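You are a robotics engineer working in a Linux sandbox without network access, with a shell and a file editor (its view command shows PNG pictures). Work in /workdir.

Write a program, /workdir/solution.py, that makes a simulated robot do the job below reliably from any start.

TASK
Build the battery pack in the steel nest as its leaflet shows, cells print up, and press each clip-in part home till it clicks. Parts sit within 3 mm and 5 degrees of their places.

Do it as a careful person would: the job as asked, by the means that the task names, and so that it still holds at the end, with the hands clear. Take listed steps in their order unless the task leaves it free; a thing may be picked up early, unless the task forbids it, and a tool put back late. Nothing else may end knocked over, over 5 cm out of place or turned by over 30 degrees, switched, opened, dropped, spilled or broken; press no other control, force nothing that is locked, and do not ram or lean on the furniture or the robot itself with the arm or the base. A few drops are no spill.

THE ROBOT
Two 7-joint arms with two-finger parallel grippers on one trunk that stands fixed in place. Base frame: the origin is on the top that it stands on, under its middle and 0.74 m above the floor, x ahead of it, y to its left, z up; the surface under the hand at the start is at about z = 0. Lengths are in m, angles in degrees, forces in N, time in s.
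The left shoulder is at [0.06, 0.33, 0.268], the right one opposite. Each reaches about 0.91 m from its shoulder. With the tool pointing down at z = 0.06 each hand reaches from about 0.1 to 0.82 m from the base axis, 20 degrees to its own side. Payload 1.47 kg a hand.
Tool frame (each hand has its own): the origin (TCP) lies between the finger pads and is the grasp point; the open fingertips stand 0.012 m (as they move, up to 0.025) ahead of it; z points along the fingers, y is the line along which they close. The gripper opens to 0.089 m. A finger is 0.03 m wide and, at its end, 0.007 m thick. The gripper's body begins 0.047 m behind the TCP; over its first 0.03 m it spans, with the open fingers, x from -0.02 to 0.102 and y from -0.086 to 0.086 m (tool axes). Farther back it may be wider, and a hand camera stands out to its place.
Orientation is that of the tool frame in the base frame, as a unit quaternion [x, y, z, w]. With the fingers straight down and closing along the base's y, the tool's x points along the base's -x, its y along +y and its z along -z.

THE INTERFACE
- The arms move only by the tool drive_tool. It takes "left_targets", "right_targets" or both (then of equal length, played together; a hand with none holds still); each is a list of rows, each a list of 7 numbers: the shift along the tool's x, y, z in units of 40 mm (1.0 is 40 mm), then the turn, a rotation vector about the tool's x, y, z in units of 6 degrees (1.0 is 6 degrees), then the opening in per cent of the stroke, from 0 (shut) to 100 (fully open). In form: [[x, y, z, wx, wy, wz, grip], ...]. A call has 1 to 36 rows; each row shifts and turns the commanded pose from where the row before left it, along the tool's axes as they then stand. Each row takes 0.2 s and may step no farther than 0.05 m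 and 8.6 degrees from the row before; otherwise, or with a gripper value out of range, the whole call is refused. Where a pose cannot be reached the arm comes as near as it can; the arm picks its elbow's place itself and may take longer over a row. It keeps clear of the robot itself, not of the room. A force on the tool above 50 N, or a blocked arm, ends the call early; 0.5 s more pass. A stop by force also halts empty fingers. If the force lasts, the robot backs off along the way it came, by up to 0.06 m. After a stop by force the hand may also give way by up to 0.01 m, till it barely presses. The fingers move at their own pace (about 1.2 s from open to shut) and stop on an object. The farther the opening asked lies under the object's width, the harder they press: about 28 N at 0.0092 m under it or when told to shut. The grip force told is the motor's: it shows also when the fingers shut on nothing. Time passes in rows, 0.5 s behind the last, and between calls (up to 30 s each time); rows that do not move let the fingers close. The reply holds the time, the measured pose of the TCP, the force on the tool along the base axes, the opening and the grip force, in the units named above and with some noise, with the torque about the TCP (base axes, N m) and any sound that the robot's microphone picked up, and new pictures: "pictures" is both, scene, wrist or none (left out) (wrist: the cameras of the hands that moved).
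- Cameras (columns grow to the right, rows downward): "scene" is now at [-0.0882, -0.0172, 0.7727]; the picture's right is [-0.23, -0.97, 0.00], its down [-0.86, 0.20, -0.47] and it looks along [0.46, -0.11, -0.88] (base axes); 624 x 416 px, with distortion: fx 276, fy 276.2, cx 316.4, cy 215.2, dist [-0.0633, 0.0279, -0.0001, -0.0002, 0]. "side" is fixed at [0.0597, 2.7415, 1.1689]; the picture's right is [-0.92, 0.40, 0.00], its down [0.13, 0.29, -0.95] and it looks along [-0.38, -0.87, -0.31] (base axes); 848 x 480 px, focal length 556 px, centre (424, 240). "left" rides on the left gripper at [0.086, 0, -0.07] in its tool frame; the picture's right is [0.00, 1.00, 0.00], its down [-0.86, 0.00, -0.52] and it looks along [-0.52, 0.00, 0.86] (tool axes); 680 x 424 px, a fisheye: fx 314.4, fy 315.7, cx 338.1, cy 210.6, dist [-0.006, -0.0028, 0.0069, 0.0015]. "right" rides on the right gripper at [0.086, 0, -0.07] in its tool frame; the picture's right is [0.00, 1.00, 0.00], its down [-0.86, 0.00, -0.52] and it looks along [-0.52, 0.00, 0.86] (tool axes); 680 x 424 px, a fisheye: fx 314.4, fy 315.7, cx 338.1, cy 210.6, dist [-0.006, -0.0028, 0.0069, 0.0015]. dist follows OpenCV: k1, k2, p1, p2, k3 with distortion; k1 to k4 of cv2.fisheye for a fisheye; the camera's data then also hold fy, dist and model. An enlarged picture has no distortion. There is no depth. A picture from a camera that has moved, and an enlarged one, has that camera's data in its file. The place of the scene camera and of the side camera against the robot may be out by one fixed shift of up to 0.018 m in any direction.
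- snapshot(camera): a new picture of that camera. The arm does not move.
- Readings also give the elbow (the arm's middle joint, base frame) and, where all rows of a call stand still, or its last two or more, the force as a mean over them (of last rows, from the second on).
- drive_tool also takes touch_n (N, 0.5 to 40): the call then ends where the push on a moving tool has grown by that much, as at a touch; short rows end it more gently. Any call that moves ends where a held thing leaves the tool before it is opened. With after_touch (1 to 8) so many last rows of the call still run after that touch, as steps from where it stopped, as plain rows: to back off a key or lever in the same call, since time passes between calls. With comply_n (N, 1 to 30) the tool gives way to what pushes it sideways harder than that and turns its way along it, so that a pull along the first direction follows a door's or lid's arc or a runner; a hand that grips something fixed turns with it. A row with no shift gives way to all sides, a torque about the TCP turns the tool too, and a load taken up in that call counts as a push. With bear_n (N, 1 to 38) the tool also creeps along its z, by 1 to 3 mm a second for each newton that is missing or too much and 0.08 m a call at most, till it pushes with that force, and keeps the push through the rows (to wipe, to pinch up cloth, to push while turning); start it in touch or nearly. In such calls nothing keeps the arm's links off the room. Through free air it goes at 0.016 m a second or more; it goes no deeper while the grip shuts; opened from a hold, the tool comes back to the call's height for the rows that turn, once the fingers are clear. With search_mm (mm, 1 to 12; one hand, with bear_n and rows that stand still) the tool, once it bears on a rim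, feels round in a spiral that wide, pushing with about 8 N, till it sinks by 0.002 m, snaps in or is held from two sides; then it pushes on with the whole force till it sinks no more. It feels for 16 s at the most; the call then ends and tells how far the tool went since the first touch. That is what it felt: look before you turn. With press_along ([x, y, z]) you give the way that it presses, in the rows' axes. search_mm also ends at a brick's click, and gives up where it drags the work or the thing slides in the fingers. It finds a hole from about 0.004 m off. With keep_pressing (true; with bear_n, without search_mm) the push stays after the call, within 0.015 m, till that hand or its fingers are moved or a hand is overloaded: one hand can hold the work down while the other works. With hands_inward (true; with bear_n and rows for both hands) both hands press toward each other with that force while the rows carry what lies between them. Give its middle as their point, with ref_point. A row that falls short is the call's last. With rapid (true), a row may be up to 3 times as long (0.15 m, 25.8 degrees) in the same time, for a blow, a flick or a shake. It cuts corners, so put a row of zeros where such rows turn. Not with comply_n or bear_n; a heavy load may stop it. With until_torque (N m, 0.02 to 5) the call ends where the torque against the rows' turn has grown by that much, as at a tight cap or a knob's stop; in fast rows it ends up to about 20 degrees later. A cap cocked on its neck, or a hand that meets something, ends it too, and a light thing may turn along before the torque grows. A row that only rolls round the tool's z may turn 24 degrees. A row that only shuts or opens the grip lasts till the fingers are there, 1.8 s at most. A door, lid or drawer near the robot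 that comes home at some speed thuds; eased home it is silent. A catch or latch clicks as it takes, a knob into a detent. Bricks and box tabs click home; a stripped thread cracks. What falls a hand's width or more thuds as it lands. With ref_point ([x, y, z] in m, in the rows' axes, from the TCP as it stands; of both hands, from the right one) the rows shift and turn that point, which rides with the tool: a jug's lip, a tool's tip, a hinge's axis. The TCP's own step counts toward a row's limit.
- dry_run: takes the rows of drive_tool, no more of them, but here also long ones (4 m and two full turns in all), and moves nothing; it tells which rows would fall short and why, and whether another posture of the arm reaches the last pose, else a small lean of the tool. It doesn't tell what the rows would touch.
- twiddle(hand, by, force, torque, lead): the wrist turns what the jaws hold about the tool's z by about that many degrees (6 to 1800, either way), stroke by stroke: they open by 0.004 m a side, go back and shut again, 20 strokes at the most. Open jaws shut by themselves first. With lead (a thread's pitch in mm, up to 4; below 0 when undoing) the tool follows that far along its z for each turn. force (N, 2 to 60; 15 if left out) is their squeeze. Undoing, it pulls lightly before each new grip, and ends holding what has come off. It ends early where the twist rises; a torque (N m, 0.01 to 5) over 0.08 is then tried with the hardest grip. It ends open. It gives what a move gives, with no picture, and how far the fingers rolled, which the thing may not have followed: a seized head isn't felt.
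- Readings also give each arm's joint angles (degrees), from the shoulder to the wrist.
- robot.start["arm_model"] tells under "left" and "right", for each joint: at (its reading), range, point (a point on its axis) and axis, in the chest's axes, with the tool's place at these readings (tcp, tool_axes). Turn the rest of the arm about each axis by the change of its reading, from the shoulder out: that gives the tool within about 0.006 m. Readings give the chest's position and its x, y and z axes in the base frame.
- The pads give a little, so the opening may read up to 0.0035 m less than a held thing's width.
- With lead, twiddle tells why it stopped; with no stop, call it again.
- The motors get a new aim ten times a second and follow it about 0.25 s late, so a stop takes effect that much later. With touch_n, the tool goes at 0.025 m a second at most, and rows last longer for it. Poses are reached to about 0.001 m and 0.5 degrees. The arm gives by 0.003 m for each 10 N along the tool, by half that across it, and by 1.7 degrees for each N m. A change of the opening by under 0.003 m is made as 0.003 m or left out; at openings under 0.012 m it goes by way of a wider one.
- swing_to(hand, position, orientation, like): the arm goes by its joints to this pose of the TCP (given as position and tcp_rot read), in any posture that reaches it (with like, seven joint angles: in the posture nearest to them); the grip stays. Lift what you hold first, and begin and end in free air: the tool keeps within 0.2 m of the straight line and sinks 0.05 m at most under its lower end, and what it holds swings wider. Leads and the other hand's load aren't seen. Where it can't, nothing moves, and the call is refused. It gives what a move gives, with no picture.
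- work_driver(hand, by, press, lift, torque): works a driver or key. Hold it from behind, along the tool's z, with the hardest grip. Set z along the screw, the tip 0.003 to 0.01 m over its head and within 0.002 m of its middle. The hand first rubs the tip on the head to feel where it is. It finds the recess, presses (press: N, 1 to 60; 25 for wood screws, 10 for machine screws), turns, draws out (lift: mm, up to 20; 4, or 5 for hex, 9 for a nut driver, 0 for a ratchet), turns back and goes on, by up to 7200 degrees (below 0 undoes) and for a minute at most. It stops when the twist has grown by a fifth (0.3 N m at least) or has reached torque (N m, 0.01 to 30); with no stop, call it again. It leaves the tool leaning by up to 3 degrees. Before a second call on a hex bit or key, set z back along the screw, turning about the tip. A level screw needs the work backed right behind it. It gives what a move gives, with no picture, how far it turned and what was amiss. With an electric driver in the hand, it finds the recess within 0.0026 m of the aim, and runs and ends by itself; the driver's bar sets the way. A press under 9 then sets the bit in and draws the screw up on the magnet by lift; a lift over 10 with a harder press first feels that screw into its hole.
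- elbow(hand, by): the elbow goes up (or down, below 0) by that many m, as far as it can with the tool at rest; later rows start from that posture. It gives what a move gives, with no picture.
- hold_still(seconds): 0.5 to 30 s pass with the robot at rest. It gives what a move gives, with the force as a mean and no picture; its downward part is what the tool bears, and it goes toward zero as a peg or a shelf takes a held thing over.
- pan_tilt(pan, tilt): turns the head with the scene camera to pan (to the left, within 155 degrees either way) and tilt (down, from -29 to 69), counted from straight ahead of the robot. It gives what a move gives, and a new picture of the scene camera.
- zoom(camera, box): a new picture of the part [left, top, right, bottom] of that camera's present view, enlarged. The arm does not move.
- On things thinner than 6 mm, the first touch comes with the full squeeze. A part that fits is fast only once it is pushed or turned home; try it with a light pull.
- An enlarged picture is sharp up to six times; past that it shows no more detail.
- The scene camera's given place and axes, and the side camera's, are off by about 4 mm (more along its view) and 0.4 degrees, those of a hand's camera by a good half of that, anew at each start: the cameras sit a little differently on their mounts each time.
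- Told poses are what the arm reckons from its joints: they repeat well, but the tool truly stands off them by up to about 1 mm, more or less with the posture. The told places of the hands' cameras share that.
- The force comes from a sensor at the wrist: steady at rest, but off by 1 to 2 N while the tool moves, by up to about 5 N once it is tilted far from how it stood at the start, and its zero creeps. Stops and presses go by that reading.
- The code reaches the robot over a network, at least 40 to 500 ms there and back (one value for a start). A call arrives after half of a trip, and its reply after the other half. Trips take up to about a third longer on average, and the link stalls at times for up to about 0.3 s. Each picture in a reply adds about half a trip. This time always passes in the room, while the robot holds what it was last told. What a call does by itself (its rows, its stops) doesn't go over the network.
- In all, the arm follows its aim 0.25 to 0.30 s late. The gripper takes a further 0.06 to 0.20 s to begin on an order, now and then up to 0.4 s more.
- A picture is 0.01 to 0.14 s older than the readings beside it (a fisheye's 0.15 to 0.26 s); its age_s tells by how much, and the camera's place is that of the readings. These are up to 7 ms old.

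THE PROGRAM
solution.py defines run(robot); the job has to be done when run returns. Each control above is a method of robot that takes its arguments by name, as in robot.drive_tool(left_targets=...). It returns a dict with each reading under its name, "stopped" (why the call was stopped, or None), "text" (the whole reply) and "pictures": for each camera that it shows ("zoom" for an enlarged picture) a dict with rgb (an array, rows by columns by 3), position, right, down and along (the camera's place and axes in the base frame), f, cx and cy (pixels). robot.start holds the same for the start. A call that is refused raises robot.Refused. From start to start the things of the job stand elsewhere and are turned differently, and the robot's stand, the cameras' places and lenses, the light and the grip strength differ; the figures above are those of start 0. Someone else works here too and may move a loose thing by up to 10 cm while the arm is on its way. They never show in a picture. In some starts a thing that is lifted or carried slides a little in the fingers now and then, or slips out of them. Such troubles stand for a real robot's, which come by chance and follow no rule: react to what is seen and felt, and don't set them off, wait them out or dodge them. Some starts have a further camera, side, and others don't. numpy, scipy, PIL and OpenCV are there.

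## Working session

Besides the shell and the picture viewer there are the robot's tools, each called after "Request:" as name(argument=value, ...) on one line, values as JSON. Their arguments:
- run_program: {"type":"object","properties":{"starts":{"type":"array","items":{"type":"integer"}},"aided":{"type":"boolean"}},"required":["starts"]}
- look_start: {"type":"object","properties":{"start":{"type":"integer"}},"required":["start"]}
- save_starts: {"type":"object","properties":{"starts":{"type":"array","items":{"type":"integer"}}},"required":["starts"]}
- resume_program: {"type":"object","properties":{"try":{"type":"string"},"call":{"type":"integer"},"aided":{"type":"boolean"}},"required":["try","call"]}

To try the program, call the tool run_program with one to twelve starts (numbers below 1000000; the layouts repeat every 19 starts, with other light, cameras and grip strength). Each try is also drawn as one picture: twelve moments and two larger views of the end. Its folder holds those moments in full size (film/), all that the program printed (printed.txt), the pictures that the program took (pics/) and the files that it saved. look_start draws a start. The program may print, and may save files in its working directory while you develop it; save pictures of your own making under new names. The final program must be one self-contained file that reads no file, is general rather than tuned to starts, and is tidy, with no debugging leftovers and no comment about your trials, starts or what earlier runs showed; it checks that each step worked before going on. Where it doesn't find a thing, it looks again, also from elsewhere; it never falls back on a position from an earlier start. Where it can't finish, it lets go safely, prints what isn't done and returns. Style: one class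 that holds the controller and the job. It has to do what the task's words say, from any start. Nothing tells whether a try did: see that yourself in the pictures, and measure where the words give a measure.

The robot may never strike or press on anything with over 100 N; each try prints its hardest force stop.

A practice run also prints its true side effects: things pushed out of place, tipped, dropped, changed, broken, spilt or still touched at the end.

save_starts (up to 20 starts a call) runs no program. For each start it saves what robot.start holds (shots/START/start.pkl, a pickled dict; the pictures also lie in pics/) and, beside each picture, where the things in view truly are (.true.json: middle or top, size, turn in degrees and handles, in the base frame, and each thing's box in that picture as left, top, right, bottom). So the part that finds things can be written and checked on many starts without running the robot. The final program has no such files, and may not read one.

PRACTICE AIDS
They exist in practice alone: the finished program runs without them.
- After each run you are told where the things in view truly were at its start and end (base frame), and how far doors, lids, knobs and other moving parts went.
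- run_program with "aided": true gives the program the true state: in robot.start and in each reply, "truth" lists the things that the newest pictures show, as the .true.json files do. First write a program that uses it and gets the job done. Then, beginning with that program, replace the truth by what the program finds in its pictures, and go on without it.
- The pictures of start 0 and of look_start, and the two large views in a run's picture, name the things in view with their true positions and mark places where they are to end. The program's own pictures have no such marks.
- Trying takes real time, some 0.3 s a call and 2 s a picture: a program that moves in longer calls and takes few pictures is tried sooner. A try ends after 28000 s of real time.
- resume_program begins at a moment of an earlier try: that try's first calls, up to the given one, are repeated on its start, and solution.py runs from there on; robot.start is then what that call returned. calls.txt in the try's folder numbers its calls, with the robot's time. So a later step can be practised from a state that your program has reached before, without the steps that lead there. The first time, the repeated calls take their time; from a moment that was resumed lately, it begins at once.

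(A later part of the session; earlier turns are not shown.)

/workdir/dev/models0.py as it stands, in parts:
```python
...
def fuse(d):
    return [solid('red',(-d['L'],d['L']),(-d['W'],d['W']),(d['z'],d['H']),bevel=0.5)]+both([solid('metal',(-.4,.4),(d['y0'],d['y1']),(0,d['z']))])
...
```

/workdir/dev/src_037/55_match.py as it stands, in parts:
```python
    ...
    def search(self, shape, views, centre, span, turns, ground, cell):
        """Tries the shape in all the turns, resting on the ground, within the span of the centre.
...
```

```bash
cd /workdir/dev; cat src/70_plan* src/80_handle*
```

```text
    # ------------------------------------------------------------------------------- planning

    def pack(self):
        """The pose of the chassis in the nest."""
        return self.nest @ CHASSIS_IN_NEST

    def built(self):
        """The solids of the pack so far, in its own frame."""
        return [body for part in self.parts if part.home for body in placed(DRAWINGS[part.kind], part.seat)]

    def seats(self, part):
        """The goals that put the part into the pack.

        A goal holds the poses that would do and their costs, the shape by which the place is
        found with that shape's pose, and how far above its pose the part may come to rest.
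        """
        landmark = shape_of(self.built() or placed(DRAWINGS["nest"], inv(CHASSIS_IN_NEST)))
        short = 2.5 if part.kind in SETTING_FORCE else 0
        return [Record(poses=seat[None], costs=0, landmark=landmark, origin=self.pack(), short=short, final=True)
                for seat in alike(part.kind, self.pack() @ part.seat) if seat[2, 2] > 0]

    def stands(self, part, hand, lying):
        """The goal that sets the part down on a free spot of the kit board, lying like this but turned any way."""
        shape = SHAPES[part.kind]
        spots = carry(self.board, lattice(spaced(-250, 250, 12), spaced(-60, 190, 12), [0]))
        room = sum(self.relief(margin + shape.size / 2, without=part)(spots) < spots[:, 2] + 1
                   for margin in (5, 15, 25, 40))
        footprint = spots[:, None] + shape.size / 2 * lattice([-1, 1], [-1, 1], [0])
        on_board = self.relief(0, without=part)(footprint).min(1) > spots[:, 2] - 1
        dislike = 0.6 * (4 - room) + ((norm(spots - self.column(hand), axis=1) - 380) / 170) ** 2
        dislike += 30 * ((room == 0) | ~on_board)
        chosen = []
        for k in np.argsort(dislike):
            if len(chosen) < 3 and all(norm(spots[k] - spots[other]) > 60 for other in chosen):
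                chosen.append(k)
        centred = pose(turn=lying[:3, :3]) @ pose(-shape.middle)
        turns = np.array([pose(turn=yaw * Z) @ centred for yaw in range(0, 360, 30)])
        corners = carry(turns[0], shape.corners)
        poses = np.concatenate([shifted(turns, spots[k] - corners[:, 2].min() * Z) for k in chosen])
        footing = np.delete(shape.high - shape.low, np.argmax(np.abs(lying[2, :3]))).min()
        costs = np.repeat(dislike[chosen], len(turns)) + np.ptp(corners[:, 2]) / footing / 3 + EXTRA_MOVE
        return Record(poses=poses, costs=costs, landmark=None, short=0, final=False)

    def stages(self, part, hand, turns_left):
        """The goals that set the part down so many quarter turns from upright. The fuse stands only in its holder."""
        if part.kind == "fuse" and turns_left == 0:
            origin = self.board @ FUSE_IN_HOLDER
            return [Record(poses=seat[None], costs=EXTRA_MOVE, landmark=FUSE_HOLDER, origin=origin, short=2.5,
                           final=False) for seat in alike("fuse", origin)]
        return [self.stands(part, hand, lying) for lying in RESTING[part.kind][::40]
                if np.abs(lying[2, :3]).max() > 0.99 and turns_to_go(lying) == turns_left]

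    def tightness(self, part, tools, widths, margin=1):
        """How tight the fingers' ends are at each of the tool poses; infinite where they don't fit."""
        near, far = self.relief(margin, without=part), self.relief(3.5, without=part)
        lean = angle_between(tools[:, :3, 2], -Z)
        cost = np.full(len(tools), np.inf)
        for width, use in batches(np.where(lean < 76 - 4 * margin, widths, np.inf)):
            points = carry(tools[use], sweep_points(width, width + 2 * SIDE_ROOM))
            room, wide = ((points[..., 2] - under(points)).min(1) for under in (near, far))
            cost[use] = np.where(room < LEAST_ROOM, np.inf, 0.5 * (wide < 0) + 0.15 * np.exp(-room / 1.5))
        return cost + (lean / 62) ** 2 + (lean / 66) ** 6

    def awkwardness(self, part, hand, tools, widths):
        """The arm's posture at each of the tool poses, and how awkward it is for the arm and the hand's body."""
        cost, joints = np.full(len(tools), np.inf), np.zeros((len(tools), 7))
        grounds = self.relief(4, part), self.relief(14, part), self.relief(5, part, outskirts=True)
        for width, use in batches(widths):
            opening = width + 2 * SIDE_ROOM
            points = carry(tools[use], np.vstack([HAND_BODY_POINTS, wire_points(knuckles(opening), 8)]))
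            near, far, outside = ((points[..., 2] - under(points)).min(1) for under in grounds)
            leeway = self.leeway(hand, carry(tools[use], hand_points(opening)))
            dislike = np.exp(-near / 8) + 0.7 * (far < 0) + 5 * np.exp(-leeway / 14)
            dislike += (outside < 0) * (2.5 - outside / 12)
            cost[use] = np.where((near < 3) | (leeway < 3), np.inf, dislike)
        use = np.flatnonzero(np.isfinite(cost))
        if len(use):
            joints[use], strain = self.postures(hand, tools[use])
            cost[use] += 0.6 * strain
        return joints, cost

    def reaches(self, part, hand, poses, tools, widths):
        """The postures and their awkwardness for each of the grips on the part at each of the poses."""
        pairs = (poses @ tools[:, None]).reshape(-1, 4, 4)
        joints, cost = self.awkwardness(part, hand, pairs, np.repeat(widths, len(poses)))
        return joints.reshape(len(tools), len(poses), 7), cost.reshape(len(tools), len(poses))

    def crowding(self, hand, tools):
        """A rough cost for how near the hand comes to the robot itself at each tool pose, rolled the better way."""
        outline = np.concatenate([body.corners for body in HAND_BODY])
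        leeway = np.max([self.leeway(hand, carry(tools @ roll, outline)) for roll in ROLLS], axis=0)
        return 5 * np.exp(-np.maximum(leeway, -10) / 14)

    def plans(self, part, grips, lyings, hand, goals):
        """The grips with which the hand can bring the part to a goal, with the cost from each way that it may lie."""
        taking = grips.costs + self.tightness(part, lyings[0] @ grips.tools, grips.widths)
        taking += (angle_between(lyings[0, 2, :3], grips.tools[:, :3, 1]) / 30 - 3) ** 2
        usable, found = np.flatnonzero(np.isfinite(taking)), []
        crowding = self.crowding(hand, lyings[0] @ grips.tools[usable])
        for goal in goals:
            placing = shifted(goal.poses[np.argmin(goal.costs)], goal.short * Z) @ grips.tools[usable]
            cost = taking[usable] + self.tightness(part, placing, grips.widths[usable])
            order = np.argsort(cost + crowding)[:np.isfinite(cost).sum()]
            order = order[np.sort(np.unique(grips.families[usable[order]], return_index=True)[1])]
            count, enough = 24 if goal.landmark else 10, len(found) + 4
            for first in range(0, min(len(order), 4 * count), count):
                if len(found) < enough:
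                    chosen = order[first:first + count]
                    found += self.tried_grips(part, hand, lyings, goal, grips, usable[chosen], cost[chosen])
        return found

    def tried_grips(self, part, hand, lyings, goal, grips, chosen, cost):
        """The plans that the arm can carry out with the chosen grips, each rolled either way."""
        tools = np.concatenate([grips.tools[chosen] @ roll for roll in ROLLS])
        widths, cost = np.tile(grips.widths[chosen], 2), np.tile(cost, 2)
        joints, before = self.reaches(part, hand, lyings, tools, widths)
        use, found = np.flatnonzero(np.isfinite(before).any(1)), []
        for k, ends, after in zip(use, *self.reaches(part, hand, goal.poses, tools[use], widths[use])):
            swing = np.abs(ends - joints[k][:, None]).max(2)
            costs = cost[k] + before[k] + np.min(after + goal.costs + swing / 250, axis=1)
            if np.isfinite(costs).any():
                found.append(Record(hand=hand, grasp=lyings[0] @ tools[k], grip=tools[k], width=widths[k],
                                    joints=joints[k, 0], rough=grips.rough, goal=goal, costs=costs))
        return found

    def can_take(self, plan):
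        """Whether the arm can get to the plan's grasp. The robot is asked if that lies close to its own body."""
        opening = plan.width + 2 * SIDE_ROOM
        if plan.hand != self.working or self.leeway(plan.hand, carry(plan.grasp, hand_points(opening))) > 35:
            return True
        self.set_opening(plan.hand, opening)
        answers = (self.rehearse(plan.hand, [shifted(plan.grasp, rise * Z)]) for rise in (0, 60))
        return all("no clear posture" not in answer for answer in answers)

    def best_plan(self, part):
        """The best next move for the part: into its seat, or a turn toward upright, or first out into the open."""
        shape, grips = SHAPES[part.kind], grips_on(part.kind)
        goals = {hand: self.seats(part) + self.stages(part, hand, turns_to_go(part.pose) - 1) for hand in HANDS}
        found = []

        def cost(plan):
            differences = [norm(turn_between(plan.grasp, other)) / 25 + norm((plan.grasp - other)[:3, 3]) / 150
                           for other in part.failed]
            return plan.costs[0] + sum(5 * np.exp(-difference) for difference in differences)

        def keep_best(plans):
            ranked = sorted((plan for plan in plans if np.isfinite(cost(plan))), key=cost)
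            found.extend(itertools.islice(filter(self.can_take, ranked), 1))
        for hand in HANDS:
            if all(cost(plan) > 8 for plan in found):
                keep_best(self.plans(part, grips, part.pose[None], hand, goals[hand]))
        for hand in HANDS:
            if all(cost(plan) > 11 and (not plan.rough or cost(plan) > 22) for plan in found):
                clearing = self.stands(part, hand, part.pose)
                flat = np.array([levelled(shape, lying) for lying in clearing.poses])
                onward = [plan.costs for other in HANDS for plan in self.plans(part, grips, flat, other, goals[other])]
                clearing.costs = clearing.costs + np.min([np.full(len(flat), 25.0), *onward], axis=0)
                clearing.short = 8
                keep_best(self.plans(part, pinches_on(shape, part.pose), part.pose[None], hand, [clearing]))
        return min(found, key=cost, default=None)

    # ------------------------------------------------------------------------- handling parts

    def feel(self, hand, goal, force=3.0, step=1.5):
        """Moves gently toward the goal till something is in the way. Gives how far short of the goal that is."""
        way = unit((goal - self.aim[hand])[:3, 3])
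        self.drive(hand, [goal], step, touch_n=force)
        return max(0, (goal - self.tool(hand))[:3, 3] @ way - RECOIL) if self.reading["stopped"] else 0

    def bear_down(self, hand, goal, limit):
        """Pushes down toward the goal, harder and harder up to the limit or a click, and eases off again.

        The arm gives under the load, sideways too, so it is steered to keep the push on its line.
        """
        start, unloaded, clicks = self.aim[hand], self.force(hand), self.clicks
        for _ in range(18):
            force, tool = self.force(hand) - unloaded, self.tool(hand)
            if tool[2, 3] < goal[2, 3] or force[2] > (limit - 1 if self.clicks == clicks else 12):
                break
            line = goal if self.load else blend(start, goal, np.clip(force[2] / 10, 0, 1))
            step = 0.9 * (line - tool)[:3, 3] + (0 if self.load else GIVE * force)
            step[2] = -GIVE[2] * min(7, limit - force[2])
            aim = shifted(self.aim[hand], step)
            self.call("drive_tool", **{hand + "_targets": self.rows(hand, [aim] * 3, 1, 8)})
            self.aim[hand] = self.tool(hand) if self.reading["stopped"] else aim
            if self.reading["stopped"]:
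                break
        self.drive(hand, [pose(self.tool(hand)[:3, 3], goal[:3, :3])], 4)

    def close_up(self, hand, shape, where):
        return self.photo(hand, carry(where, shape.middle[None])[0], shape.size / 2 + 12)

    def holding(self):
        """Whether something keeps the working hand's fingers from closing as far as they were told to."""
        hand = self.working
        return self.reading[hand + "_grasp_force"] > 2 and self.gap(hand) > self.opening[hand] + 0.5

    def pick(self, part, plan):
        """Takes the part as planned and lifts it. False if it isn't in the hand then."""
        hand, shape, grasp = plan.hand, SHAPES[part.kind], plan.grasp
        up = way_out(grasp)
        lift = up * max(30, np.ptp(carry(part.pose, shape.corners)[:, 2]) + 14)
        if not self.take_over(hand):
            return False
        self.set_opening(hand, plan.width + 2 * SIDE_ROOM)
        if not self.travel(hand, shifted(grasp, lift), plan.joints, [grasp]):
            return False
        upright = np.abs(part.pose[2, :3])
        match = self.fit(shape, part.pose, [self.close_up(hand, shape, part.pose)], self.scenery(without=part), 4,
                         np.r_[3 - 2 * upright, 0.3 + 3 * upright], FIXED)
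        if match.edges < 0.55 or apart(shape, match.pose, part.pose) > 6:
            return False
        grasp = match.pose @ inv(part.pose) @ grasp
        tips = carry(plan.grasp, wire_points(fingertips(self.opening[hand]), 4))
        room = np.min(tips[:, 2] - self.relief(0, without=part)(tips)) / up[2]
        self.drive(hand, [shifted(grasp, lift * 0.6)])
        clear = self.feel(hand, shifted(grasp, 4 * up)) < 1
        beyond = room + 2 if room < 3 else 0
        short = self.feel(hand, shifted(grasp, -beyond * up), 2.5, 0.6) if clear else np.inf
        if short > beyond + 2.5:
            self.drive(hand, [shifted(grasp, lift)])
            return False
        if self.reading["stopped"]:
            grasp = shifted(grasp, (short - beyond + (room if beyond else LEAST_ROOM)) * up)
        self.drive(hand, [grasp])
        self.set_opening(hand, max(0, plan.width - SQUEEZE[part.kind]))
        firm = 3 if part.kind in SOFT else 9
        while plan.rough and self.opening[hand] > 0 and self.reading[hand + "_grasp_force"] < firm:
            self.set_opening(hand, max(0, self.opening[hand] - 4))
        if not self.holding() or self.gap(hand) > plan.width + 3:
            self.set_opening(hand, plan.width + 2 * SIDE_ROOM)
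            self.drive(hand, [shifted(grasp, lift)], 10)
            return False
        self.load = Record(hand=hand, part=part, pose=inv(plan.grip), width=plan.width, plan=plan)
        self.drive(hand, [shifted(grasp, lift)], 8)
        return True

    def measure_load(self):
        """Finds how the part lies in the hand, also if it has slid or turned there. False if that doesn't show."""
        load, shape = self.load, SHAPES[self.load.part.kind]
        if load.plan.rough:
            return self.holding()
        view = self.close_up(load.hand, shape, self.tool(load.hand) @ load.pose)
        closing = np.abs(load.pose[1, :3])
        if load.part.kind in SOFT:
            squashed = np.diag([*(1 - np.round(closing) * (1 - self.gap(load.hand) / load.width)), 1])
            shape = shape_of(placed(shape.solids, pose(shape.middle) @ squashed @ pose(-shape.middle)))

        def merit(match):
            slid = apart(shape, match.pose, view.tool @ load.pose) / shape.size
            return match.evidence + 0.3 * match.colour - 0.003 * match.strain - 0.4 * slid

        def best_of(slides, play):
            pivot = pose((0, 0, finger_reach(load.width) - 5))
            slack = np.r_[play - (play - 0.4) * closing, 0.7 + 4 * play * closing]
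            starts = [view.tool @ pivot @ pose((x, 0, z), pitch * Y) @ inv(pivot) @ load.pose for x, z, pitch in slides]
            return max((self.fit(shape, start, [view], [], 3, slack, FIXED) for start in starts), key=merit)
        match = best_of([(0, 0, 0)], 1.0)
        if match.edges < 0.85 or match.strain > 3:
            match = best_of([(0, 0, 0), (-2.5, 0, 0), (2.5, 0, 0), (0, 0, -7), (0, 0, 7)], 1.5)
        if match.edges < 0.72:
            match = best_of(lattice((-6, 0, 6), (-6, 0, 6), (-30, -15, 0, 15, 30)), 3.0)
        if match.edges > 0.55:
            load.pose = inv(view.tool) @ match.pose
        return match.edges > 0.55 and self.holding()

    def load_solids(self):
        return placed(DRAWINGS[self.load.part.kind], self.load.pose) if self.load else []

    def over(self, hand, target):
        """The tool's pose straight above the target at which the fingers and their load clear all round there."""
        points = carry(target, wire_points(fingertips(self.opening[hand]) + self.load_solids(), 8))
        return shifted(target, max(10, 10 + np.max(self.relief(45)(points) - points[:, 2])) * Z)

    def sight(self, target, joints, goal):
        """Takes the load toward the target, to where the camera sees the goal's landmark well. Gives its pose."""
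        hand, shape = self.load.hand, goal.landmark
        above, lens = self.over(hand, target), self.robot.start["pictures"][hand]
        screens = finger_solids(self.gap(hand)) + HAND_BODY[:1] + self.load_solids()

        def worth(tool):
            view = Record(rgb=lens["rgb"], f=lens["f"], centre=np.array([lens["cx"], lens["cy"]]),
                          camera=tool @ self.mount[hand], tool=tool, screens=screens)
            facing = outline_seen(shape.edges, carry(inv(goal.origin), view.camera[None, :3, 3])[0])[1]
            shown = self.in_sight(shape, goal.origin, view, self.screens(view, []), shape.edges.points)
            return np.sqrt(np.mean(shown & facing)) - norm((tool - above)[:3, 3]) / 400
        sideways = unit(target[:3, 1] * [1, 1, 0])
        tools = [shifted(above, by * sideways + abs(by) / 3 * Z) for by in (0, -55, 55)]
        for tool in sorted(tools, key=worth, reverse=True):
            if self.holding() and self.travel(hand, tool, joints, [above, target]):
                view = self.close_up(hand, shape, goal.origin)
                view.screens = screens
                match = self.fit(shape, goal.origin, [view], [], 5, (4, 4, 1.5, 0.15, 0.15, 1.5), FIXED)
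                if match.edges > 0.6:
                    return match.pose
        return None

    def land(self, aimed):
        """Lowers the load onto the aimed pose, or as near as it gets sideways. Gives how far above that it rests."""
        hand = self.load.hand
        self.feel(hand, shifted(aimed, (self.aim[hand] - aimed)[2, 3] * Z), 2.5, 0.2)
        if self.reading["stopped"]:
            aimed = shifted(aimed, (self.aim[hand] - aimed)[:3, 3] * [1, 1, 0])
        return self.feel(hand, shifted(aimed, -1.5 * Z), 4, 1.2) - 1.5

    def insert(self, target, slack, force):
        """Lowers the load to the target, feeling round for the way in if it lands high. False if it finds none."""
        hand, clicks, heights = self.load.hand, self.clicks, []
        self.drive(hand, [self.over(hand, target)], 15)
        aims = [shifted(target, self.nest[:3, :3] @ offset) for offset in PROBES]
        for aimed in aims:
            heights.append(self.land(aimed))
            if self.clicks > clicks or not self.holding() or heights[-1] < slack / 2 and not force:
                return self.clicks > clicks or self.holding()
            if force and heights[-1] < slack + 1:
                self.bear_down(hand, shifted(aimed, 1.5 * Z), force)
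                return True
            self.drive(hand, [shifted(aimed, (heights[-1] + 3.5) * Z)])
        if min(heights) < slack and self.land(aims[np.argmin(heights)]) < slack and self.holding():
            return True
        self.drive(hand, [self.over(hand, target)], 8)
        return False

    def ways_to(self, goals):
        """The goals' poses that the load can be brought to as it lies in the hand now, the best first."""
        hand, part, ways = self.load.hand, self.load.part, []
        for goal in goals:
            tools, widths = goal.poses @ inv(self.load.pose), np.full(len(goal.poses), self.load.width)
            joints, cost = self.awkwardness(part, hand, tools, widths)
            raised = shifted(tools, (goal.short + (1.5 if goal.landmark else 3)) * Z)
            cost += self.tightness(part, raised, widths, margin=0)
            cost += goal.costs + np.abs(joints - self.joints(hand)).max(1) / 250
            ways += [Record(goal=goal, pose=goal.poses[k], tool=tools[k], joints=joints[k], cost=cost[k])
                     for k in np.flatnonzero(np.isfinite(cost))]
        return sorted(ways, key=lambda way: way.cost)

    def bring(self, goals):
        """Takes the load to the best of the goals and lets go of it. False if it is still in the hand, or lost."""
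        hand, part, unreached = self.load.hand, self.load.part, 0
        for _ in range(3):
            ways = self.ways_to(goals)[unreached:] if self.holding() else []
            if not ways:
                break
            way, slack, force, shift = ways[0], 2 * (8 + ways[0].goal.short), None, np.eye(4)
            if way.goal.landmark:
                origin = self.sight(way.tool, way.joints, way.goal)
                if origin is None:
                    unreached += 1
                    continue
                slack, force, shift = SLACK[part.kind], SETTING_FORCE.get(part.kind), origin @ inv(way.goal.origin)
            elif not self.travel(hand, self.over(hand, way.tool), way.joints, [way.tool]):
                unreached += 1
                continue
            before = self.load.pose
            if not self.measure_load():
                break
            slid = apart(SHAPES[part.kind], before, self.load.pose)
            fits = slid < 2 or slid < 5 and any(np.allclose(other.pose, way.pose) for other in self.ways_to([way.goal]))
            if fits and self.insert(shift @ way.pose @ inv(self.load.pose), slack, force):
                self.let_go()
                return True
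        return False

    def let_go(self):
        """Opens the fingers and draws them up and away."""
        hand, part, width = self.load.hand, self.load.part, self.load.width
        part.pose = self.tool(hand) @ self.load.pose
        self.load = None
        self.set_opening(hand, width + 2 * SIDE_ROOM)
        here = self.aim[hand]
        self.drive(hand, [shifted(here, (self.over(hand, here) - here)[2, 3] * way_out(here))], 8)

    def put_away(self):
        """Frees the hand: sets the load down on the kit board or where it came from, or notes that it is lost."""
        hand, part, plan = self.load.hand, self.load.part, self.load.plan
        goals = [Record(**{**vars(goal), "costs": goal.costs + 3 * turns})
                 for turns in range(3) for goal in self.stages(part, hand, turns)]
        if self.bring(goals):
            return
        if self.holding():
            self.travel(hand, shifted(self.over(hand, plan.grasp), 15 * Z), plan.joints)
        if self.holding():
            self.feel(hand, shifted(self.aim[hand], -self.aim[hand][2, 3] * Z))
            self.let_go()
        else:
            part.pose = self.tool(hand) @ self.load.pose
            part.last_seen = self.middle_of(part) * [1, 1, 0] + 13 * Z
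            part.pose, self.load = None, None
            self.drive(hand, [self.over(hand, self.aim[hand])], 8)

    def move(self, part, plan):
        """Carries the plan out. False if that went wrong; the hand is empty afterwards in any case."""
        if self.pick(part, plan) and self.measure_load() and self.bring([plan.goal]):
            return True
        part.failed.append(plan.grasp)
        if self.load:
            self.put_away()
        return False

    def press(self, part):
        """Sets the shut fingertips on top of the part and presses it home, drawing it upright if it leans."""
        shape = SHAPES[part.kind]
        upright = 0.85 * shape.high[2] * (Z - part.pose[:3, 2]) * [1, 1, 0]
        summit = shape.corners[shape.corners[:, 2] > shape.high[2] - 0.5]
        spot = self.pack() @ part.seat @ pose((*(summit.min(0) + summit.max(0))[:2] / 2, shape.high[2]))
        tools = np.array([spot @ pose(turn=yaw * Z) @ POINTING_DOWN @ pose((x, 0, -finger_reach(0)))
                          for yaw in range(0, 360, 90) for x in (-9, -6, 0, 6, 9)])
        points = carry(tools, wire_points(fingertips(0), 3))
        tight = sum(weight * ((points[..., 2] - self.relief(margin, without=part)(points)).min(1) < 1)
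                    for margin, weight in ((1.5, 100), (3.5, 3)))
        for hand in self.hands():
            joints, cost = self.awkwardness(part, hand, tools, np.zeros(len(tools)))
            cost += tight + norm((tools - spot)[:, :2, 3], axis=1) / 4 + np.abs(joints - self.joints(hand)).max(1) / 250
            for k in np.argsort(cost)[:min(3, np.sum(cost < 100))]:
                if not self.take_over(hand):
                    break
                self.set_opening(hand, 0)
                if self.travel(hand, self.over(hand, tools[k]), joints[k], [shifted(tools[k], -15 * Z)]):
                    above = self.aim[hand]
                    if self.feel(hand, shifted(tools[k], -2 * Z)) < SLACK[part.kind] + 6:
                        self.bear_down(hand, shifted(self.aim[hand], upright - 15 * Z), HARDEST_PUSH)
                    self.drive(hand, [above], 8)
                    return
```

```bash
cd /workdir/runs/041_start133; ls | head; sed -n 655,680p calls.txt | cut -c1-330
```

```text
calls.txt
film
film.png
pics
printed.txt
solution.py
655 1365.9 s drive_tool
656 1367.4 s hold_still
657 1367.8 s zoom
658 1369.5 s hold_still
659 1369.9 s zoom
660 1371.5 s drive_tool
661 1372.8 s drive_tool
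662 1380.1 s drive_tool
663 1382.2 s drive_tool
664 1384.1 s drive_tool
665 1386.0 s drive_tool
666 1388.0 s drive_tool
667 1389.7 s drive_tool
668 1391.3 s drive_tool
669 1392.8 s drive_tool
670 1394.4 s drive_tool
671 1396.3 s drive_tool
672 1398.2 s drive_tool
673 1400.8 s drive_tool
674 1401.2 s dry_run
675 1403.6 s drive_tool
676 1405.0 s hold_still
677 1405.4 s zoom
678 1406.5 s dry_run
679 1410.1 s drive_tool
680 1411.5 s hold_still
```

```bash
cd /workdir/dev; cat mk.py; cat harness*.py 2>/dev/null | head -220; ls
```

```text
"""mk.py [plain] [state.pkl] : builds solution.py"""
import sys,glob
src=''.join(open(f).read() for f in sorted(glob.glob('/workdir/dev/src/*.py')))
if 'plain' not in sys.argv:
    st=[a for a in sys.argv[1:] if a.endswith('.pkl')]
    src+=f"\n_VERBOSE={'v' in sys.argv}\n_KEEP={'keep' in sys.argv}\n_ONE={'one' in sys.argv}\n_RESUME={__import__('os').path.abspath(st[0]) if st else ''!r}\n"+open('/workdir/dev/harness.py').read()
    if st:
        import pickle;print('resume at call',pickle.load(open(st[0],'rb'))[1])
compile(src,'solution.py','exec');open('/workdir/solution.py','w').write(src)


# ======================= development harness =======================
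import time as _time, pickle as _pickle, traceback as _tb, sys as _sys
np.set_printoptions(suppress=True, linewidth=220, precision=1)
_LOG = open("log.txt", "w")
_S = Record(depth=0, calls=0, truth={}, t0=_time.time(), fits=[], n=0, b=None, gap=0)
def _log(*a):
    print("  " * _S.depth, *a, sep="", file=_LOG, flush=True)
class _Robot:
    def __init__(self, robot):
        self._r, self.start, self.Refused = robot, robot.start, robot.Refused
    def __getattr__(self, name):
        def call(**kw):
            _S.calls += 1
            try: r = getattr(self._r, name)(**kw)
            except self.Refused as e:
                _log(f"#{_S.calls} {name} REFUSED {e}"); _S.calls -= 1; raise
            for t in (r.get("truth") or {}).get("things", []) if isinstance(r.get("truth"), dict) else (r.get("truth") or []):
                _S.truth.setdefault(t["name"], []).append((_S.calls, t))
            if name in ("drive_tool", "swing_to"):
                h = _S.b.working or "right"
                opts = {k: v for k, v in kw.items() if "targets" not in k and name == "drive_tool"}
                extra = [l for l in r["text"].split("\n") if any(w in l.lower() for w in ("sound", "click", "thud", "crack", "heard"))]
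                up = [_sys._getframe(k).f_code.co_name for k in (2, 3)]
                if opts and (r["stopped"] or opts.get("touch_n") != 3) or r["stopped"] or up == ["set_opening", "pick"] and r[h+'_opening'] * 1000 < _S.gap - 1 or up[0] == "bear_down" or extra:
                    _log(f"#{_S.calls} {name[:5]} {opts} p{1000*np.array(r[h+'_position'])} F{np.array(r[h+'_wrist_force'])} gap{1000*r[h+'_opening']:.1f} g{r[h+'_grasp_force']:.0f} {'TOUCH' if 'changed by as much' in (r['stopped'] or '') else (r['stopped'] or '')[:170]} {extra or ''}")
                if r[h + "_elbow"][2] < 0.3: _log(f"#{_S.calls} ELBOW {1000*np.array(r[h+'_elbow'])} j{np.array(r[h+'_joint angles'])}")
                _S.gap = 1000 * r[h + '_opening']
            if name == "dry_run" and "fall short" in r["text"]:
                _log(f"#{_S.calls} dry: {r['text'].partition('(')[2][:70]!r}")
            return r
        return call
def _pose(T):
    b = _S.b
    if T is None: return "None"
    R = inv(b.nest) @ T if b.nest is not None else T
    return f"{R[:3,3]}r{Rotation.from_matrix(R[:3,:3]).as_rotvec(degrees=True)}"
def _short(x):
    if isinstance(x, Record):
        if hasattr(x, "kind"): return x.kind
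        if hasattr(x, "edges") and hasattr(x, "pose"): return f"e{x.edges:.2f} c{x.colour:.2f} ev{x.evidence:.2f} st{x.strain:.0f} {_pose(x.pose)}" + (f" mk{x.marked:.1f}" if hasattr(x, "marked") else "")
        if hasattr(x, "grasp"): return f"{x.hand} {'rough' if x.rough else 'stand' if not x.goal.landmark else 'holder' if x.goal.landmark is FUSE_HOLDER else 'SEAT'} cost{x.costs[0]:.1f} w{x.width:.1f} lean{angle_between(x.grasp[:3,2],-Z):.0f}/{angle_between((x.goal.poses[0]@x.grip)[:3,2],-Z):.0f} tip{carry(x.grip,np.array([[0,0,finger_reach(x.width)]]))[0]}"
        return "."
    if isinstance(x, np.ndarray) and x.shape == (4, 4): return f"{x[:3,3]}r{Rotation.from_matrix(x[:3,:3]).as_rotvec(degrees=True)}"
    if isinstance(x, (float, np.floating)): return f"{x:.2f}"
    if isinstance(x, (list, tuple)): return "[" + ",".join(_short(y) for y in x[:10]) + "]"
    if isinstance(x, np.ndarray): return "."
    return str(x)
def _wrap(name, enter=True, args=1):
    f = getattr(PackBuilder, name)
    def g(self, *a, **k):
        head = f"{name}({','.join(_short(x) for x in a[:args])})"
        if enter and name not in ("sight", "measure_load", "insert"): _log(f"{head} @{_S.calls} t{_time.time()-_S.t0:.0f}")
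        _S.depth += enter
        try: r = f(self, *a, **k)
        finally: _S.depth -= enter
        if name in ("locate", "examine", "spot"): tail = " " + _pose(a[0].pose)
        elif name == "follow_nest": tail = " " + _short(inv(self.board) @ self.nest)
        elif name == "measure_load": tail = " " + _short(self.load.pose)
        elif name == "inspect": tail = " " + (_short(inv(self.pack() @ a[0].seat) @ a[0].pose) + " off" + f"{norm(self.off_seat(a[0])[:, :2], axis=1).max():.1f},{self.off_seat(a[0])[:, 2].max():.1f}" if a[0].pose is not None else "LOST")
        else: tail = ""
        if name in ("sight", "measure_load", "pick", "bring", "insert") and r is not None and r is not False and name != "measure_load": return r
        if (name != "travel" or not r) and not (name == "feel" and not r) and name not in ("press", "put_away"): _log(f"{'<' + name if enter else head} -> {_short(r)}{tail}")
        return r
    setattr(PackBuilder, name, g)
for _n in ("find_kit", "survey", "locate", "pick", "bring", "insert", "press", "inspect", "install", "sight", "measure_load", "put_away", "follow_nest"): _wrap(_n)
for _n in ("spot", "best_plan", "feel", "travel", "park"): _wrap(_n, False)
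_fit, _identify, _install = PackBuilder.fit, PackBuilder.identify, PackBuilder.install
def _overlay(b, shape, match, others, tag):
    ims = []
    for v in match.views[:3]:
        tr = b.trace(shape, match.pose, v, b.screens(v, others), shape.size / 300)
        im = np.ascontiguousarray((255 * (v.rgb / 255.) ** 0.8).astype(np.uint8))
        sc = 400 / im.shape[0]; im = cv2.resize(im, None, fx=sc, fy=sc, interpolation=cv2.INTER_AREA)
        if tr:
            for q, s in zip((tr.at + .5) * sc - .5, np.max(tr.strengths * np.exp(-0.5 * (tr.offsets / 1.3) ** 2), 1)):
                cv2.circle(im, (int(q[0] * 16), int(q[1] * 16)), 12, (0, 255, 255) if s > 0.25 else (255, 0, 255), -1, cv2.LINE_AA, 4)
        ims.append(im[:400])
    _S.n += 1
    if ims: cv2.imwrite(f"o{_S.n:03d}_{tag}.jpg", np.hstack(ims)[..., ::-1])
    return f"o{_S.n:03d}"
def _fit2(self, shape, start, views, others, *a, **k):
    m = _fit(self, shape, start, views, others, *a, **k)
    caller = _sys._getframe(1).f_code.co_name
    if caller == "<listcomp>": caller = _sys._getframe(2).f_code.co_name
    up = _sys._getframe(2).f_code.co_name
    if caller == "<genexpr>" and self.load is None:
        _S.fits.append(m)
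        if len(_S.fits) == 4:
            best = max(_S.fits, key=lambda m: m.evidence); _S.fits = []
            _log(f"fit inspect {_overlay(self, shape, best, others, 'inspect')} {_short(best)}")
    elif caller == "inspect":
        if m.edges < 0.7: _log(f"fit nest {_overlay(self, shape, m, others, 'nest')} {_short(m)}")
    elif caller not in ("tried", "<genexpr>") or caller == "<genexpr>" and np.allclose(start, views[0].tool @ self.load.pose) and a[1].max() < 5:
        _log(f"fit {caller} {_overlay(self, shape, m, others, caller.strip('<>'))} {_short(m)} d{(m.pose-start)[:3,3]}")
    return m
def _identify2(self, part, views, *a):
    m = _identify(self, part, views, *a)
    if len(views) > 1: _log(f"identify {_overlay(self, SHAPES[part.kind], m, self.scenery(without=part), 'id')} {_short(m)}")
    return m
def _install2(self, part):
    state = {k: v for k, v in vars(self).items() if k not in ("robot", "reading")}
    _pickle.dump((state, _S.calls), open(f"state{[p is part for p in self.parts].index(True)}.pkl", "wb"))
    return _install(self, part)
_drive = PackBuilder.drive
def _drive2(self, hand, ways, *a, **k):
    before = self.aim[hand]
    r = _drive(self, hand, ways, *a, **k)
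    if _VERBOSE and self.load:
        _log(f"DRV#{_S.calls} from{before[:3,3]} to{ways[-1][:3,3]} err{(self.tool(hand)-ways[-1])[:3,3]} rot{turn_between(ways[-1],self.tool(hand))} n{self.agreed[hand]} F{self.force(hand)}")
    return r
PackBuilder.drive = _drive2
_photo = PackBuilder.photo
def _photo2(self, *a):
    v = _photo(self, *a)
    if _KEEP: _pickle.dump((_S.calls, v), open(f"v{_S.calls:04d}.pkl", "wb"))
    return v
_measure = PackBuilder.measure_load
def _measure2(self):
    before, n = self.load.pose, _S.calls
    r = _measure(self)
    if _KEEP and _S.calls > n:
        l = self.load
        _pickle.dump(Record(c=_S.calls, kind=l.part.kind, prior=before, P=l.pose, width=l.width, gap=self.gap(l.hand), hand=l.hand, ok=r), open(f"m{_S.calls:04d}.pkl", "wb"))
    return r
PackBuilder.measure_load = _measure2
PackBuilder.fit, PackBuilder.identify, PackBuilder.install, PackBuilder.photo = _fit2, _identify2, _install2, _photo2
def run(robot):
    wrapped = _Robot(robot)
    if _RESUME: wrapped.start = _pickle.load(open(_RESUME.rsplit("/", 1)[0] + "/start.pkl", "rb"))
    _pickle.dump(dict(wrapped.start), open("start.pkl", "wb"))
    b = _S.b = PackBuilder(wrapped)
    try:
        if _RESUME:
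            state, _S.calls = _pickle.load(open(_RESUME, "rb"))
            vars(b).update(state); b.reading = robot.start
            if b.board is None: b.board = b.nest
            for p, q in zip(b.parts, PackBuilder(wrapped).parts): vars(p).update({k: v for k, v in vars(q).items() if k not in vars(p) or k == "seat"})
            for p in b.parts:
                if p.home: p.pose = b.pack() @ p.seat
            first = _S.calls
            for part in b.parts:
                if not part.home and not b.install(part): print("Not done", part.kind); break
                if _S.calls > first: b.refasten()
                if _ONE and part.home and _S.calls > first: break
            b.park(b.working)
        else:
            b.build(); b.stand_clear()
            left = [p.kind for p in b.parts if not p.home]
            if left: print("Not done", left)
    except Exception:
        _log(_tb.format_exc()); print(_tb.format_exc()[-700:])
    _pickle.dump(_S.truth, open("truth.pkl", "wb"))
    print(f"calls {_S.calls} real {_time.time()-_S.t0:.0f}s home {sum(p.home for p in b.parts)} clicks {b.clicks}")
a.png
a_dry.py
a_dry2.py
a_dry3.py
b.png
b1.py
b2.py
b3.py
b4.py
base0.py
body_d.pkl
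bund.py
bundle.py
cal.pkl
cal2.pkl
core0.py
data.py
dry_feat.pkl
e1.py
e10.py
e2.py
e3.py
e4.py
e5.py
e6.py
e7.py
e8.py
e9.py
ed1.py
ed2.py
ed3.py
edit.py
fit1.py
fit2.py
fits0.pkl
fits1.pkl
harness.py
inhand.pkl
lg.sh
lst.py
m0.png
m1.png
mj.py
mk.py
mkx.sh
ml.py
mlog.py
models0.py
mont.py
o0.txt
o1.txt
old55.py
p1.py
p10.py
p11.py
p12.py
p13.py
p13_0.txt
p13_1.txt
p13f.py
p14.py
p15.py
p16.py
p17.py
p18.py
p19.py
p2.py
p20.py
p21.py
p22.py
p23.py
p24.py
p25.py
p26.py
p3.py
p4.py
p5.py
p6.py
p7.py
p8.py
p9.py
pm.py
pop.py
q1.py
q10.py
q2.py
q3.py
q4.py
q5.py
q6.py
q7.py
q8.py
q9.py
r3.py
rect.py
rect2.py
rp.py
scenes.pkl
src
src_014
src_017
src_022
src_034
src_036
src_037
st1.py
st2.py
st3.py
st4.py
st5.py
st6.py
t_body.py
t_collect.py
t_dry.py
t_dry2.py
t_fing.py
t_fuse.py
t_pole.py
t_reach.py
t_tour.py
td1.py
td2.py
td3.py
td4.py
tr.py
u1.py
u2.py
v.txt
white.pkl
```

```bash
cd /workdir/dev; cp -r src src_041; cat lg.sh; for r in 037_start112 037_start113 037_start114; do ls -d ../runs/$r 2>/dev/null; awk '/^install\(fuse/,/^install\(cover/' ../runs/$r/log.txt | grep -A14 "fit sight" | cut -c1-170 | head -34; done
```

```text
#!/bin/bash
# lg.sh rundir from-pattern [maxchars]
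sed -n "/$2/,\$p" /workdir/runs/$1*/log.txt | grep -v "<locate\|fit inspect.*\] *d\[ *-\?0\. \+-\?0\. \+-\?0\.\]\|fit <genexpr> o[0-9]* e0.[89]\|<install\|^ *locate(\|^ *bring(" | sed -e 's/^ *//' -e "s/drive {'touch_n': \([0-9.]*\)}/t\1/" -e "s/drive {'bear_n': \([0-9.]*\)}/b\1/" -e 's/  */ /g' -e 's/\[ /[/g' -e 's/ \]/]/g' | grep -v "^feel(right) -> 0$" | cut -c1-200 | head -c ${3:-6000}
../runs/037_start112
      fit sight o061 e0.88 c1.00 ev1.20 st0 [250.2  24.9   0.6]r[-0.  -0.1  0.1] d[-0.1 -0.2  0.6]
      fit <genexpr> o062 e0.83 c0.49 ev0.64 st1 [249.7  24.3  19.7]r[ -1.4  -0.1 180. ] d[-0.   0.6  0.1]
    <measure_load -> True [-4.9 -0.1 37. ]r[-172.7    0.3   50. ]
      #525 drive {'touch_n': 4} p[ 295.5 -405.5   37.1] F[ 0.9  1.1 -0.6] gap18.7 g24 TOUCH 
      feel(right) -> 1.27
  locate(fuse) @528 t2356
    identify o063 e0.82 c0.99 ev0.39 st0 [249.6  25.8   0.8]r[  2.   -0.8 179.8] mk-0.0
  <locate -> True [249.8  25.7   0.7]r[ -0.    0.  179.8]
  best_plan(fuse) -> right SEAT cost3.3 w19.0 lean10/10 tip[11.2  0.  14.8]
  pick(fuse) @537 t2377
    #538 drive {} p[ 287.4 -433.5  108.3] F[ 1.   0.6 -1. ] gap25.7 g0  
    fit pick o064 e0.88 c0.99 ev0.50 st0 [249.9  25.7   1. ]r[  -0.3   -0.  -179.9] d[ 0.  -0.1  0.2]
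    #546 drive {'touch_n': 2.5} p[ 296.3 -422.    47. ] F[ 1.3  0.6 -1. ] gap25.7 g0  
    #548 drive {} p[ 296.2 -422.    47. ] F[ 0.2  0.7 -1. ] gap18.7 g25  
    fit <genexpr> o065 e0.83 c0.95 ev0.51 st3 [250.3  25.8  32.9]r[  -1.4    1.1 -179.4] d[-0.1 -0.6 -0.5]
--
      fit sight o066 e0.83 c0.75 ev2.03 st1 [-0.8  0.5 16. ]r[-0.1  0.  -0.1] d[0.5 0.8 1. ]
      fit <genexpr> o067 e0.88 c0.97 ev0.56 st0 [38.6 -0.7 70.8]r[  -1.     0.5 -179.7] d[ 0.1 -0.  -0.2]
    <measure_load -> True [-14.6  -0.   37.5]r[178.7  -1.2  13.5]
      #560 drive {'touch_n': 4} p[ 271.3 -209.5   82.8] F[ 1.3  0.3 -0.6] gap18.7 g25 TOUCH 
      feel(right) -> 6.40
      #561 drive {} p[ 271.5 -209.4   82.5] F[-0.1 -0.1  4.3] gap18.7 g25  
      #562 drive {} p[ 272.  -209.4   81.6] F[-1.2 -0.8  7.9] gap18.7 g25  
      #563 drive {} p[ 272.1 -209.3   81.2] F[-3.  -1.4 13.2] gap18.7 g25  
      #564 drive {} p[ 272.2 -209.4   80.3] F[-3.6 -1.8 14.6] gap18.7 g25  
      #565 drive {} p[ 272.  -209.3   79.8] F[-1.4 -0.7 15.8] gap18.7 g26  
      #566 drive {} p[ 272.  -208.9   79.6] F[-2.1 -0.8 18.7] gap18.7 g26  
  inspect(fuse) @569 t2481
    fit inspect o068 e0.81 c0.95 ev0.45 st3 [38.7  0.6 33.6]r[-0.3 -1.4 -0.5]
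  <inspect -> None [-0.3  0.6  4. ]r[-0.3 -1.4 -0.5] off1.1,4.1
  press(fuse) @578 t2501
../runs/037_start113
      fit sight o072 e0.88 c1.00 ev1.16 st0 [250.9  25.2   0.4]r[ 0.  -0.  -0.2] d[ 0.2 -0.9  0.4]
      fit <genexpr> o073 e0.80 c0.28 ev0.59 st1 [249.9  25.4  15.7]r[ -0.1   0.4 179.7] d[0.  0.1 0. ]
    <measure_load -> True [-4.5 -0.  37.2]r[-172.5   -0.    48.7]
      #559 drive {'touch_n': 4} p[ 296.4 -506.3   42.8] F[ 0.1  0.2 -0.1] gap18.7 g27 TOUCH 
      feel(right) -> 6.30
      #560 drive {} p[ 295.5 -506.1   39.7] F[0.4 2.8 0. ] gap18.7 g28  
      #561 drive {} p[ 295.3 -506.1   38.1] F[-0.2  4.   0.5] gap18.7 g28  
  locate(fuse) @564 t1635
    identify o074 e0.82 c0.98 ev0.48 st1 [251.1  24.8   0.7]r[  2.1   0.1 179.8] mk-0.0
  <locate -> True [251.3  24.8   0.6]r[  0.    0.  179.8]
  best_plan(fuse) -> right SEAT cost3.5 w19.0 lean15/15 tip[11.2  0.  13.8]
  pick(fuse) @573 t1654
    #574 drive {} p[ 263.9 -548.7  104.5] F[ 0.6 -0.8 -0.1] gap26.0 g0  
    fit pick o075 e0.74 c0.96 ev0.38 st3 [250.9  24.7   1.5]r[  0.7  -0.  179.8] d[-0.1  0.4  0.8]
    #581 drive {'touch_n': 2.5} p[ 295.7 -525.5   45.8] F[ 0.5 -0.7  0.3] gap26.0 g0  
--
      fit sight o077 e0.81 c0.78 ev1.82 st2 [-0.1  1.4 16. ]r[ 0.1  0.1 -0. ] d[1.4 0.1 1. ]
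      fit <genexpr> o078 e0.78 c0.99 ev0.45 st2 [39.2  0.6 70. ]r[  1.9   1.5 179.8] d[ 0.1 -0.3 -0.7]
    <measure_load -> True [-15.2   0.2  36. ]r[-178.3   -0.6  -19.7]
      #595 drive {'touch_n': 4} p[ 271.  -311.8   83.5] F[ 0.5 -0.5  0.3] gap18.7 g28 TOUCH 
      feel(right) -> 7.72
      #596 drive {} p[ 271.1 -311.5   82.1] F[-2.2 -2.9  2.9] gap18.7 g28  
      #597 drive {} p[ 271.2 -311.7   81.1] F[-5.1 -2.6  6.7] gap18.7 g28  
      #598 drive {} p[ 271.3 -311.5   80.6] F[-7.  -2.4 12.1] gap18.7 g27  
      #599 drive {} p[ 271.3 -311.4   80.3] F[-7.1 -2.9 14.8] gap18.7 g28  
      #600 drive {} p[ 271.5 -311.3   79.2] F[-8.4 -2.1 18.5] gap18.7 g28  
      #601 drive {} p[ 271.5 -311.3   79.2] F[-8.2 -2.  18.3] gap18.7 g27  
      #602 drive {} p[ 271.5 -311.3   79.1] F[-7.9 -3.1 20.2] gap18.7 g27  
  inspect(fuse) @605 t1747
    fit inspect o079 e0.76 c0.94 ev0.41 st2 [38.5  0.6 34.3]r[ 0.8 -0.8  0.3]
  <inspect -> None [-0.5  0.6  4.7]r[ 0.8 -0.8  0.3] off0.9,4.9
../runs/037_start114
      fit sight o074 e0.86 c0.99 ev1.09 st1 [249.5  24.8   1.3]r[-0.  -0.1  0.2] d[-0.2  0.5  1.3]
      fit <genexpr> o075 e0.77 c0.45 ev0.62 st1 [249.1  25.4  15.6]r[-0.1 -0.4  0.3] d[0.1 0.8 0.2]
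    <measure_load -> True [-5.  -0.  37.7]r[  -0.4 -147.1    0.9]
      #644 drive {'touch_n': 4} p[ 295.3 -305.    37.4] F[0.  0.3 0.9] gap18.9 g24 TOUCH 
      feel(right) -> 0.94
  locate(fuse) @647 t1944
    identify o076 e0.50 c0.86 ev0.25 st1 [249.7  24.5  25.7]r[179.9   0.   -4.2] mk-0.0
    identify o077 e0.48 c0.88 ev0.23 st1 [249.7  24.7  25.8]r[  -0.  -177.7    0.1] mk-0.0
    spot(fuse) -> False [248.9  23.9   5.5]r[-0.6  2.4 -0.8]
    identify o078 e0.54 c0.87 ev0.33 st1 [249.9  24.7  26.2]r[   0.3 -177.9    0. ] mk-0.0
    identify o079 e0.83 c0.98 ev0.47 st3 [248.9  24.6   0.7]r[ 0.1  3.5 -0.1] mk-0.0
  <locate -> True [249.4  24.6   0.7]r[-0.  -0.  -0.1]
  best_plan(fuse) -> right SEAT cost3.2 w19.0 lean10/10 tip[-11.2   0.   14.8]
  pick(fuse) @679 t2020
    #680 drive {} p[ 289.5 -340.2  115.2] F[ 1.4 -0.5  0.1] gap25.9 g0  
--
      fit sight o082 e0.86 c0.81 ev2.11 st1 [-1.1  0.8 15.8]r[-0.1 -0.1 -0.1] d[0.8 1.1 0.8]
      fit <genexpr> o083 e0.87 c0.99 ev0.60 st0 [39.1  0.4 70.9]r[0.4 0.1 0.2] d[ 0.  0. -0.]
    <measure_load -> True [-13.   -0.1  38.3]r[  1.6 173.7  -1.1]
      #702 drive {'touch_n': 4} p[ 271.  -109.6   81.3] F[ 0.9 -0.8 -0.9] gap18.9 g28 TOUCH 
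      feel(right) -> 5.16
      #703 drive {} p[ 271.2 -109.2   81. ] F[ 0.  -1.3  2.7] gap18.9 g28  
      #704 drive {} p[ 271.5 -109.1   80.7] F[-1.2 -2.7  7.6] gap18.9 g28  
      #705 drive {} p[ 271.7 -109.3   79.7] F[-3.2 -1.8 10.8] gap18.9 g28  
      #706 drive {} p[ 271.8 -109.3   79.4] F[-4.8 -2.5 14.5] gap18.9 g28  
      #707 drive {} p[ 271.7 -109.4   79.2] F[-3.3 -2.8 16.5] gap18.9 g28  
      #708 drive {} p[ 271.8 -109.3   79.1] F[-3.9 -3.5 18.9] gap18.9 g28  
  follow_nest() @711 t2131
    fit measure_nest o084 e0.83 c0.92 ev0.91 st2 [-1.1  0.8 -0. ]r[-0.  -0.   0.1] d[ 0.8  1.1 -0. ]
  <follow_nest -> None [-1.1  0.8  0. ]r[0.  0.  0.1]
  inspect(fuse) @724 t2157
```

```bash
cd /workdir/dev; cat > st7.py <<'E'
import glob,re,numpy as np
for f in sorted(glob.glob('/workdir/runs/03[1567]_*/log.txt')):
    t=open(f).read()
    m=re.search(r'^install\(fuse.*?(?=^install\(cover|\Z)',t,re.S|re.M)
    if not m: continue
    for blk in m.group(0).split('fit sight')[1:]:
        blk=re.split(r'inspect\(|locate\(|follow_nest',blk)[0]
        rows=re.findall(r"drive \{\} p\[([^\]]*)\] F\[([^\]]*)\] gap18",blk)
        t0=re.findall(r"touch_n': 4\} p\[([^\]]*)\]",blk)
        if not rows or not t0: continue
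        P=np.array([[float(x) for x in r[0].split()] for r in rows]);F=np.array([[float(x) for x in r[1].split()] for r in rows])
        if P[0,2]<60: continue
        print(f.split('/')[3][:3],f.split('start')[1].split('/')[0],len(t0),len(rows),'side %.1f'%np.hypot(*F[:,:2].T).max(),F[-1],'dz %.1f'%(P[-1,2]-float(t0[-1].split()[2])))
E
python st7.py
```

```text
031 58 6 50 side 7.8 [-1.5  1.  26.9] dz -1.3
031 59 1 10 side 7.5 [-0.9 -2.7 29.2] dz -1.8
031 62 1 6 side 6.5 [-6.5 -0.7 27.9] dz -2.3
031 65 1 8 side 7.2 [-5.9 -1.1 29.1] dz -1.0
031 76 1 8 side 4.9 [-3.8 -2.5 27.5] dz -2.8
031 80 1 8 side 4.4 [-3.5 -1.9 26.3] dz -2.4
031 81 1 7 side 4.8 [-3.   2.3 28.5] dz -4.8
031 83 1 7 side 5.3 [-3.5 -3.4 26.7] dz -2.3
031 85 1 8 side 7.5 [-6.1  1.6 29.3] dz -3.2
031 86 1 11 side 7.2 [-2.9 -0.9 27.7] dz -2.5
031 87 1 3 side 4.1 [-4.1  0.1 10.3] dz -1.9
035 88 1 7 side 8.0 [-8.   0.3 20.4] dz -2.8
035 89 1 3 side 7.6 [-3.2 -6.9 11.9] dz -1.8
035 90 1 7 side 7.2 [-7.2  0.3 20.8] dz -2.8
035 92 1 6 side 9.0 [-7.6 -4.4 20.8] dz -1.6
035 93 1 6 side 5.3 [-4.8 -0.7 20.6] dz -2.9
035 95 1 3 side 4.8 [-2.6 -4.   9.9] dz -1.7
035 96 1 4 side 9.7 [-6.7 -7.  17.5] dz -2.7
035 97 1 8 side 6.9 [-2.9 -0.4 19.5] dz -2.9
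035 98 1 6 side 8.6 [-7.8 -3.7 21.9] dz -2.4
035 99 1 6 side 6.6 [-6.3 -2.1 20.6] dz -3.5
036 100 1 4 side 7.6 [-7.4 -1.8 19.8] dz -2.3
036 101 1 5 side 5.6 [-4.9 -2.8 19.5] dz -2.8
036 102 1 6 side 8.7 [-3.2 -8.1 20.2] dz -1.4
036 103 1 7 side 5.2 [-3.5 -3.9 19.4] dz -3.7
036 104 1 6 side 7.2 [-5.8 -1.2 20. ] dz -2.4
036 105 1 10 side 6.7 [-3.1  1.1 20.4] dz -3.3
036 106 1 6 side 9.2 [-7.9  1.5 19.5] dz -1.6
036 107 1 8 side 6.3 [-2.2 -3.9 19.1] dz -2.6
036 108 1 7 side 7.4 [-5.2  0.8 19.8] dz -3.0
036 109 1 6 side 5.5 [-4.   0.  19.8] dz -3.1
036 110 1 5 side 7.4 [-6.   4.4 19.8] dz -0.5
036 111 1 3 side 3.9 [-2.7 -2.8 11.2] dz -1.6
037 112 1 6 side 4.0 [-2.1 -0.8 18.7] dz -3.2
037 113 1 7 side 8.7 [-7.9 -3.1 20.2] dz -4.4
037 114 1 6 side 5.4 [-3.9 -3.5 18.9] dz -2.2
037 115 1 6 side 4.6 [-3.3  0.2 20.5] dz -2.0
037 116 1 6 side 7.3 [-5.2 -2.4 19.1] dz -0.8
037 117 1 6 side 7.8 [-7.8  0.2 21.6] dz -2.7
037 118 1 5 side 7.4 [-6.5 -3.5 19.8] dz -2.5
037 119 1 5 side 7.8 [-7.5 -2.3 20.1] dz -2.4
037 120 1 4 side 8.7 [-2.2 -8.4 20.8] dz -0.6
037 122 1 7 side 8.7 [-6.6 -5.1 20.4] dz -2.1
037 123 1 8 side 5.2 [-4.  -2.4 18.7] dz -1.8
```

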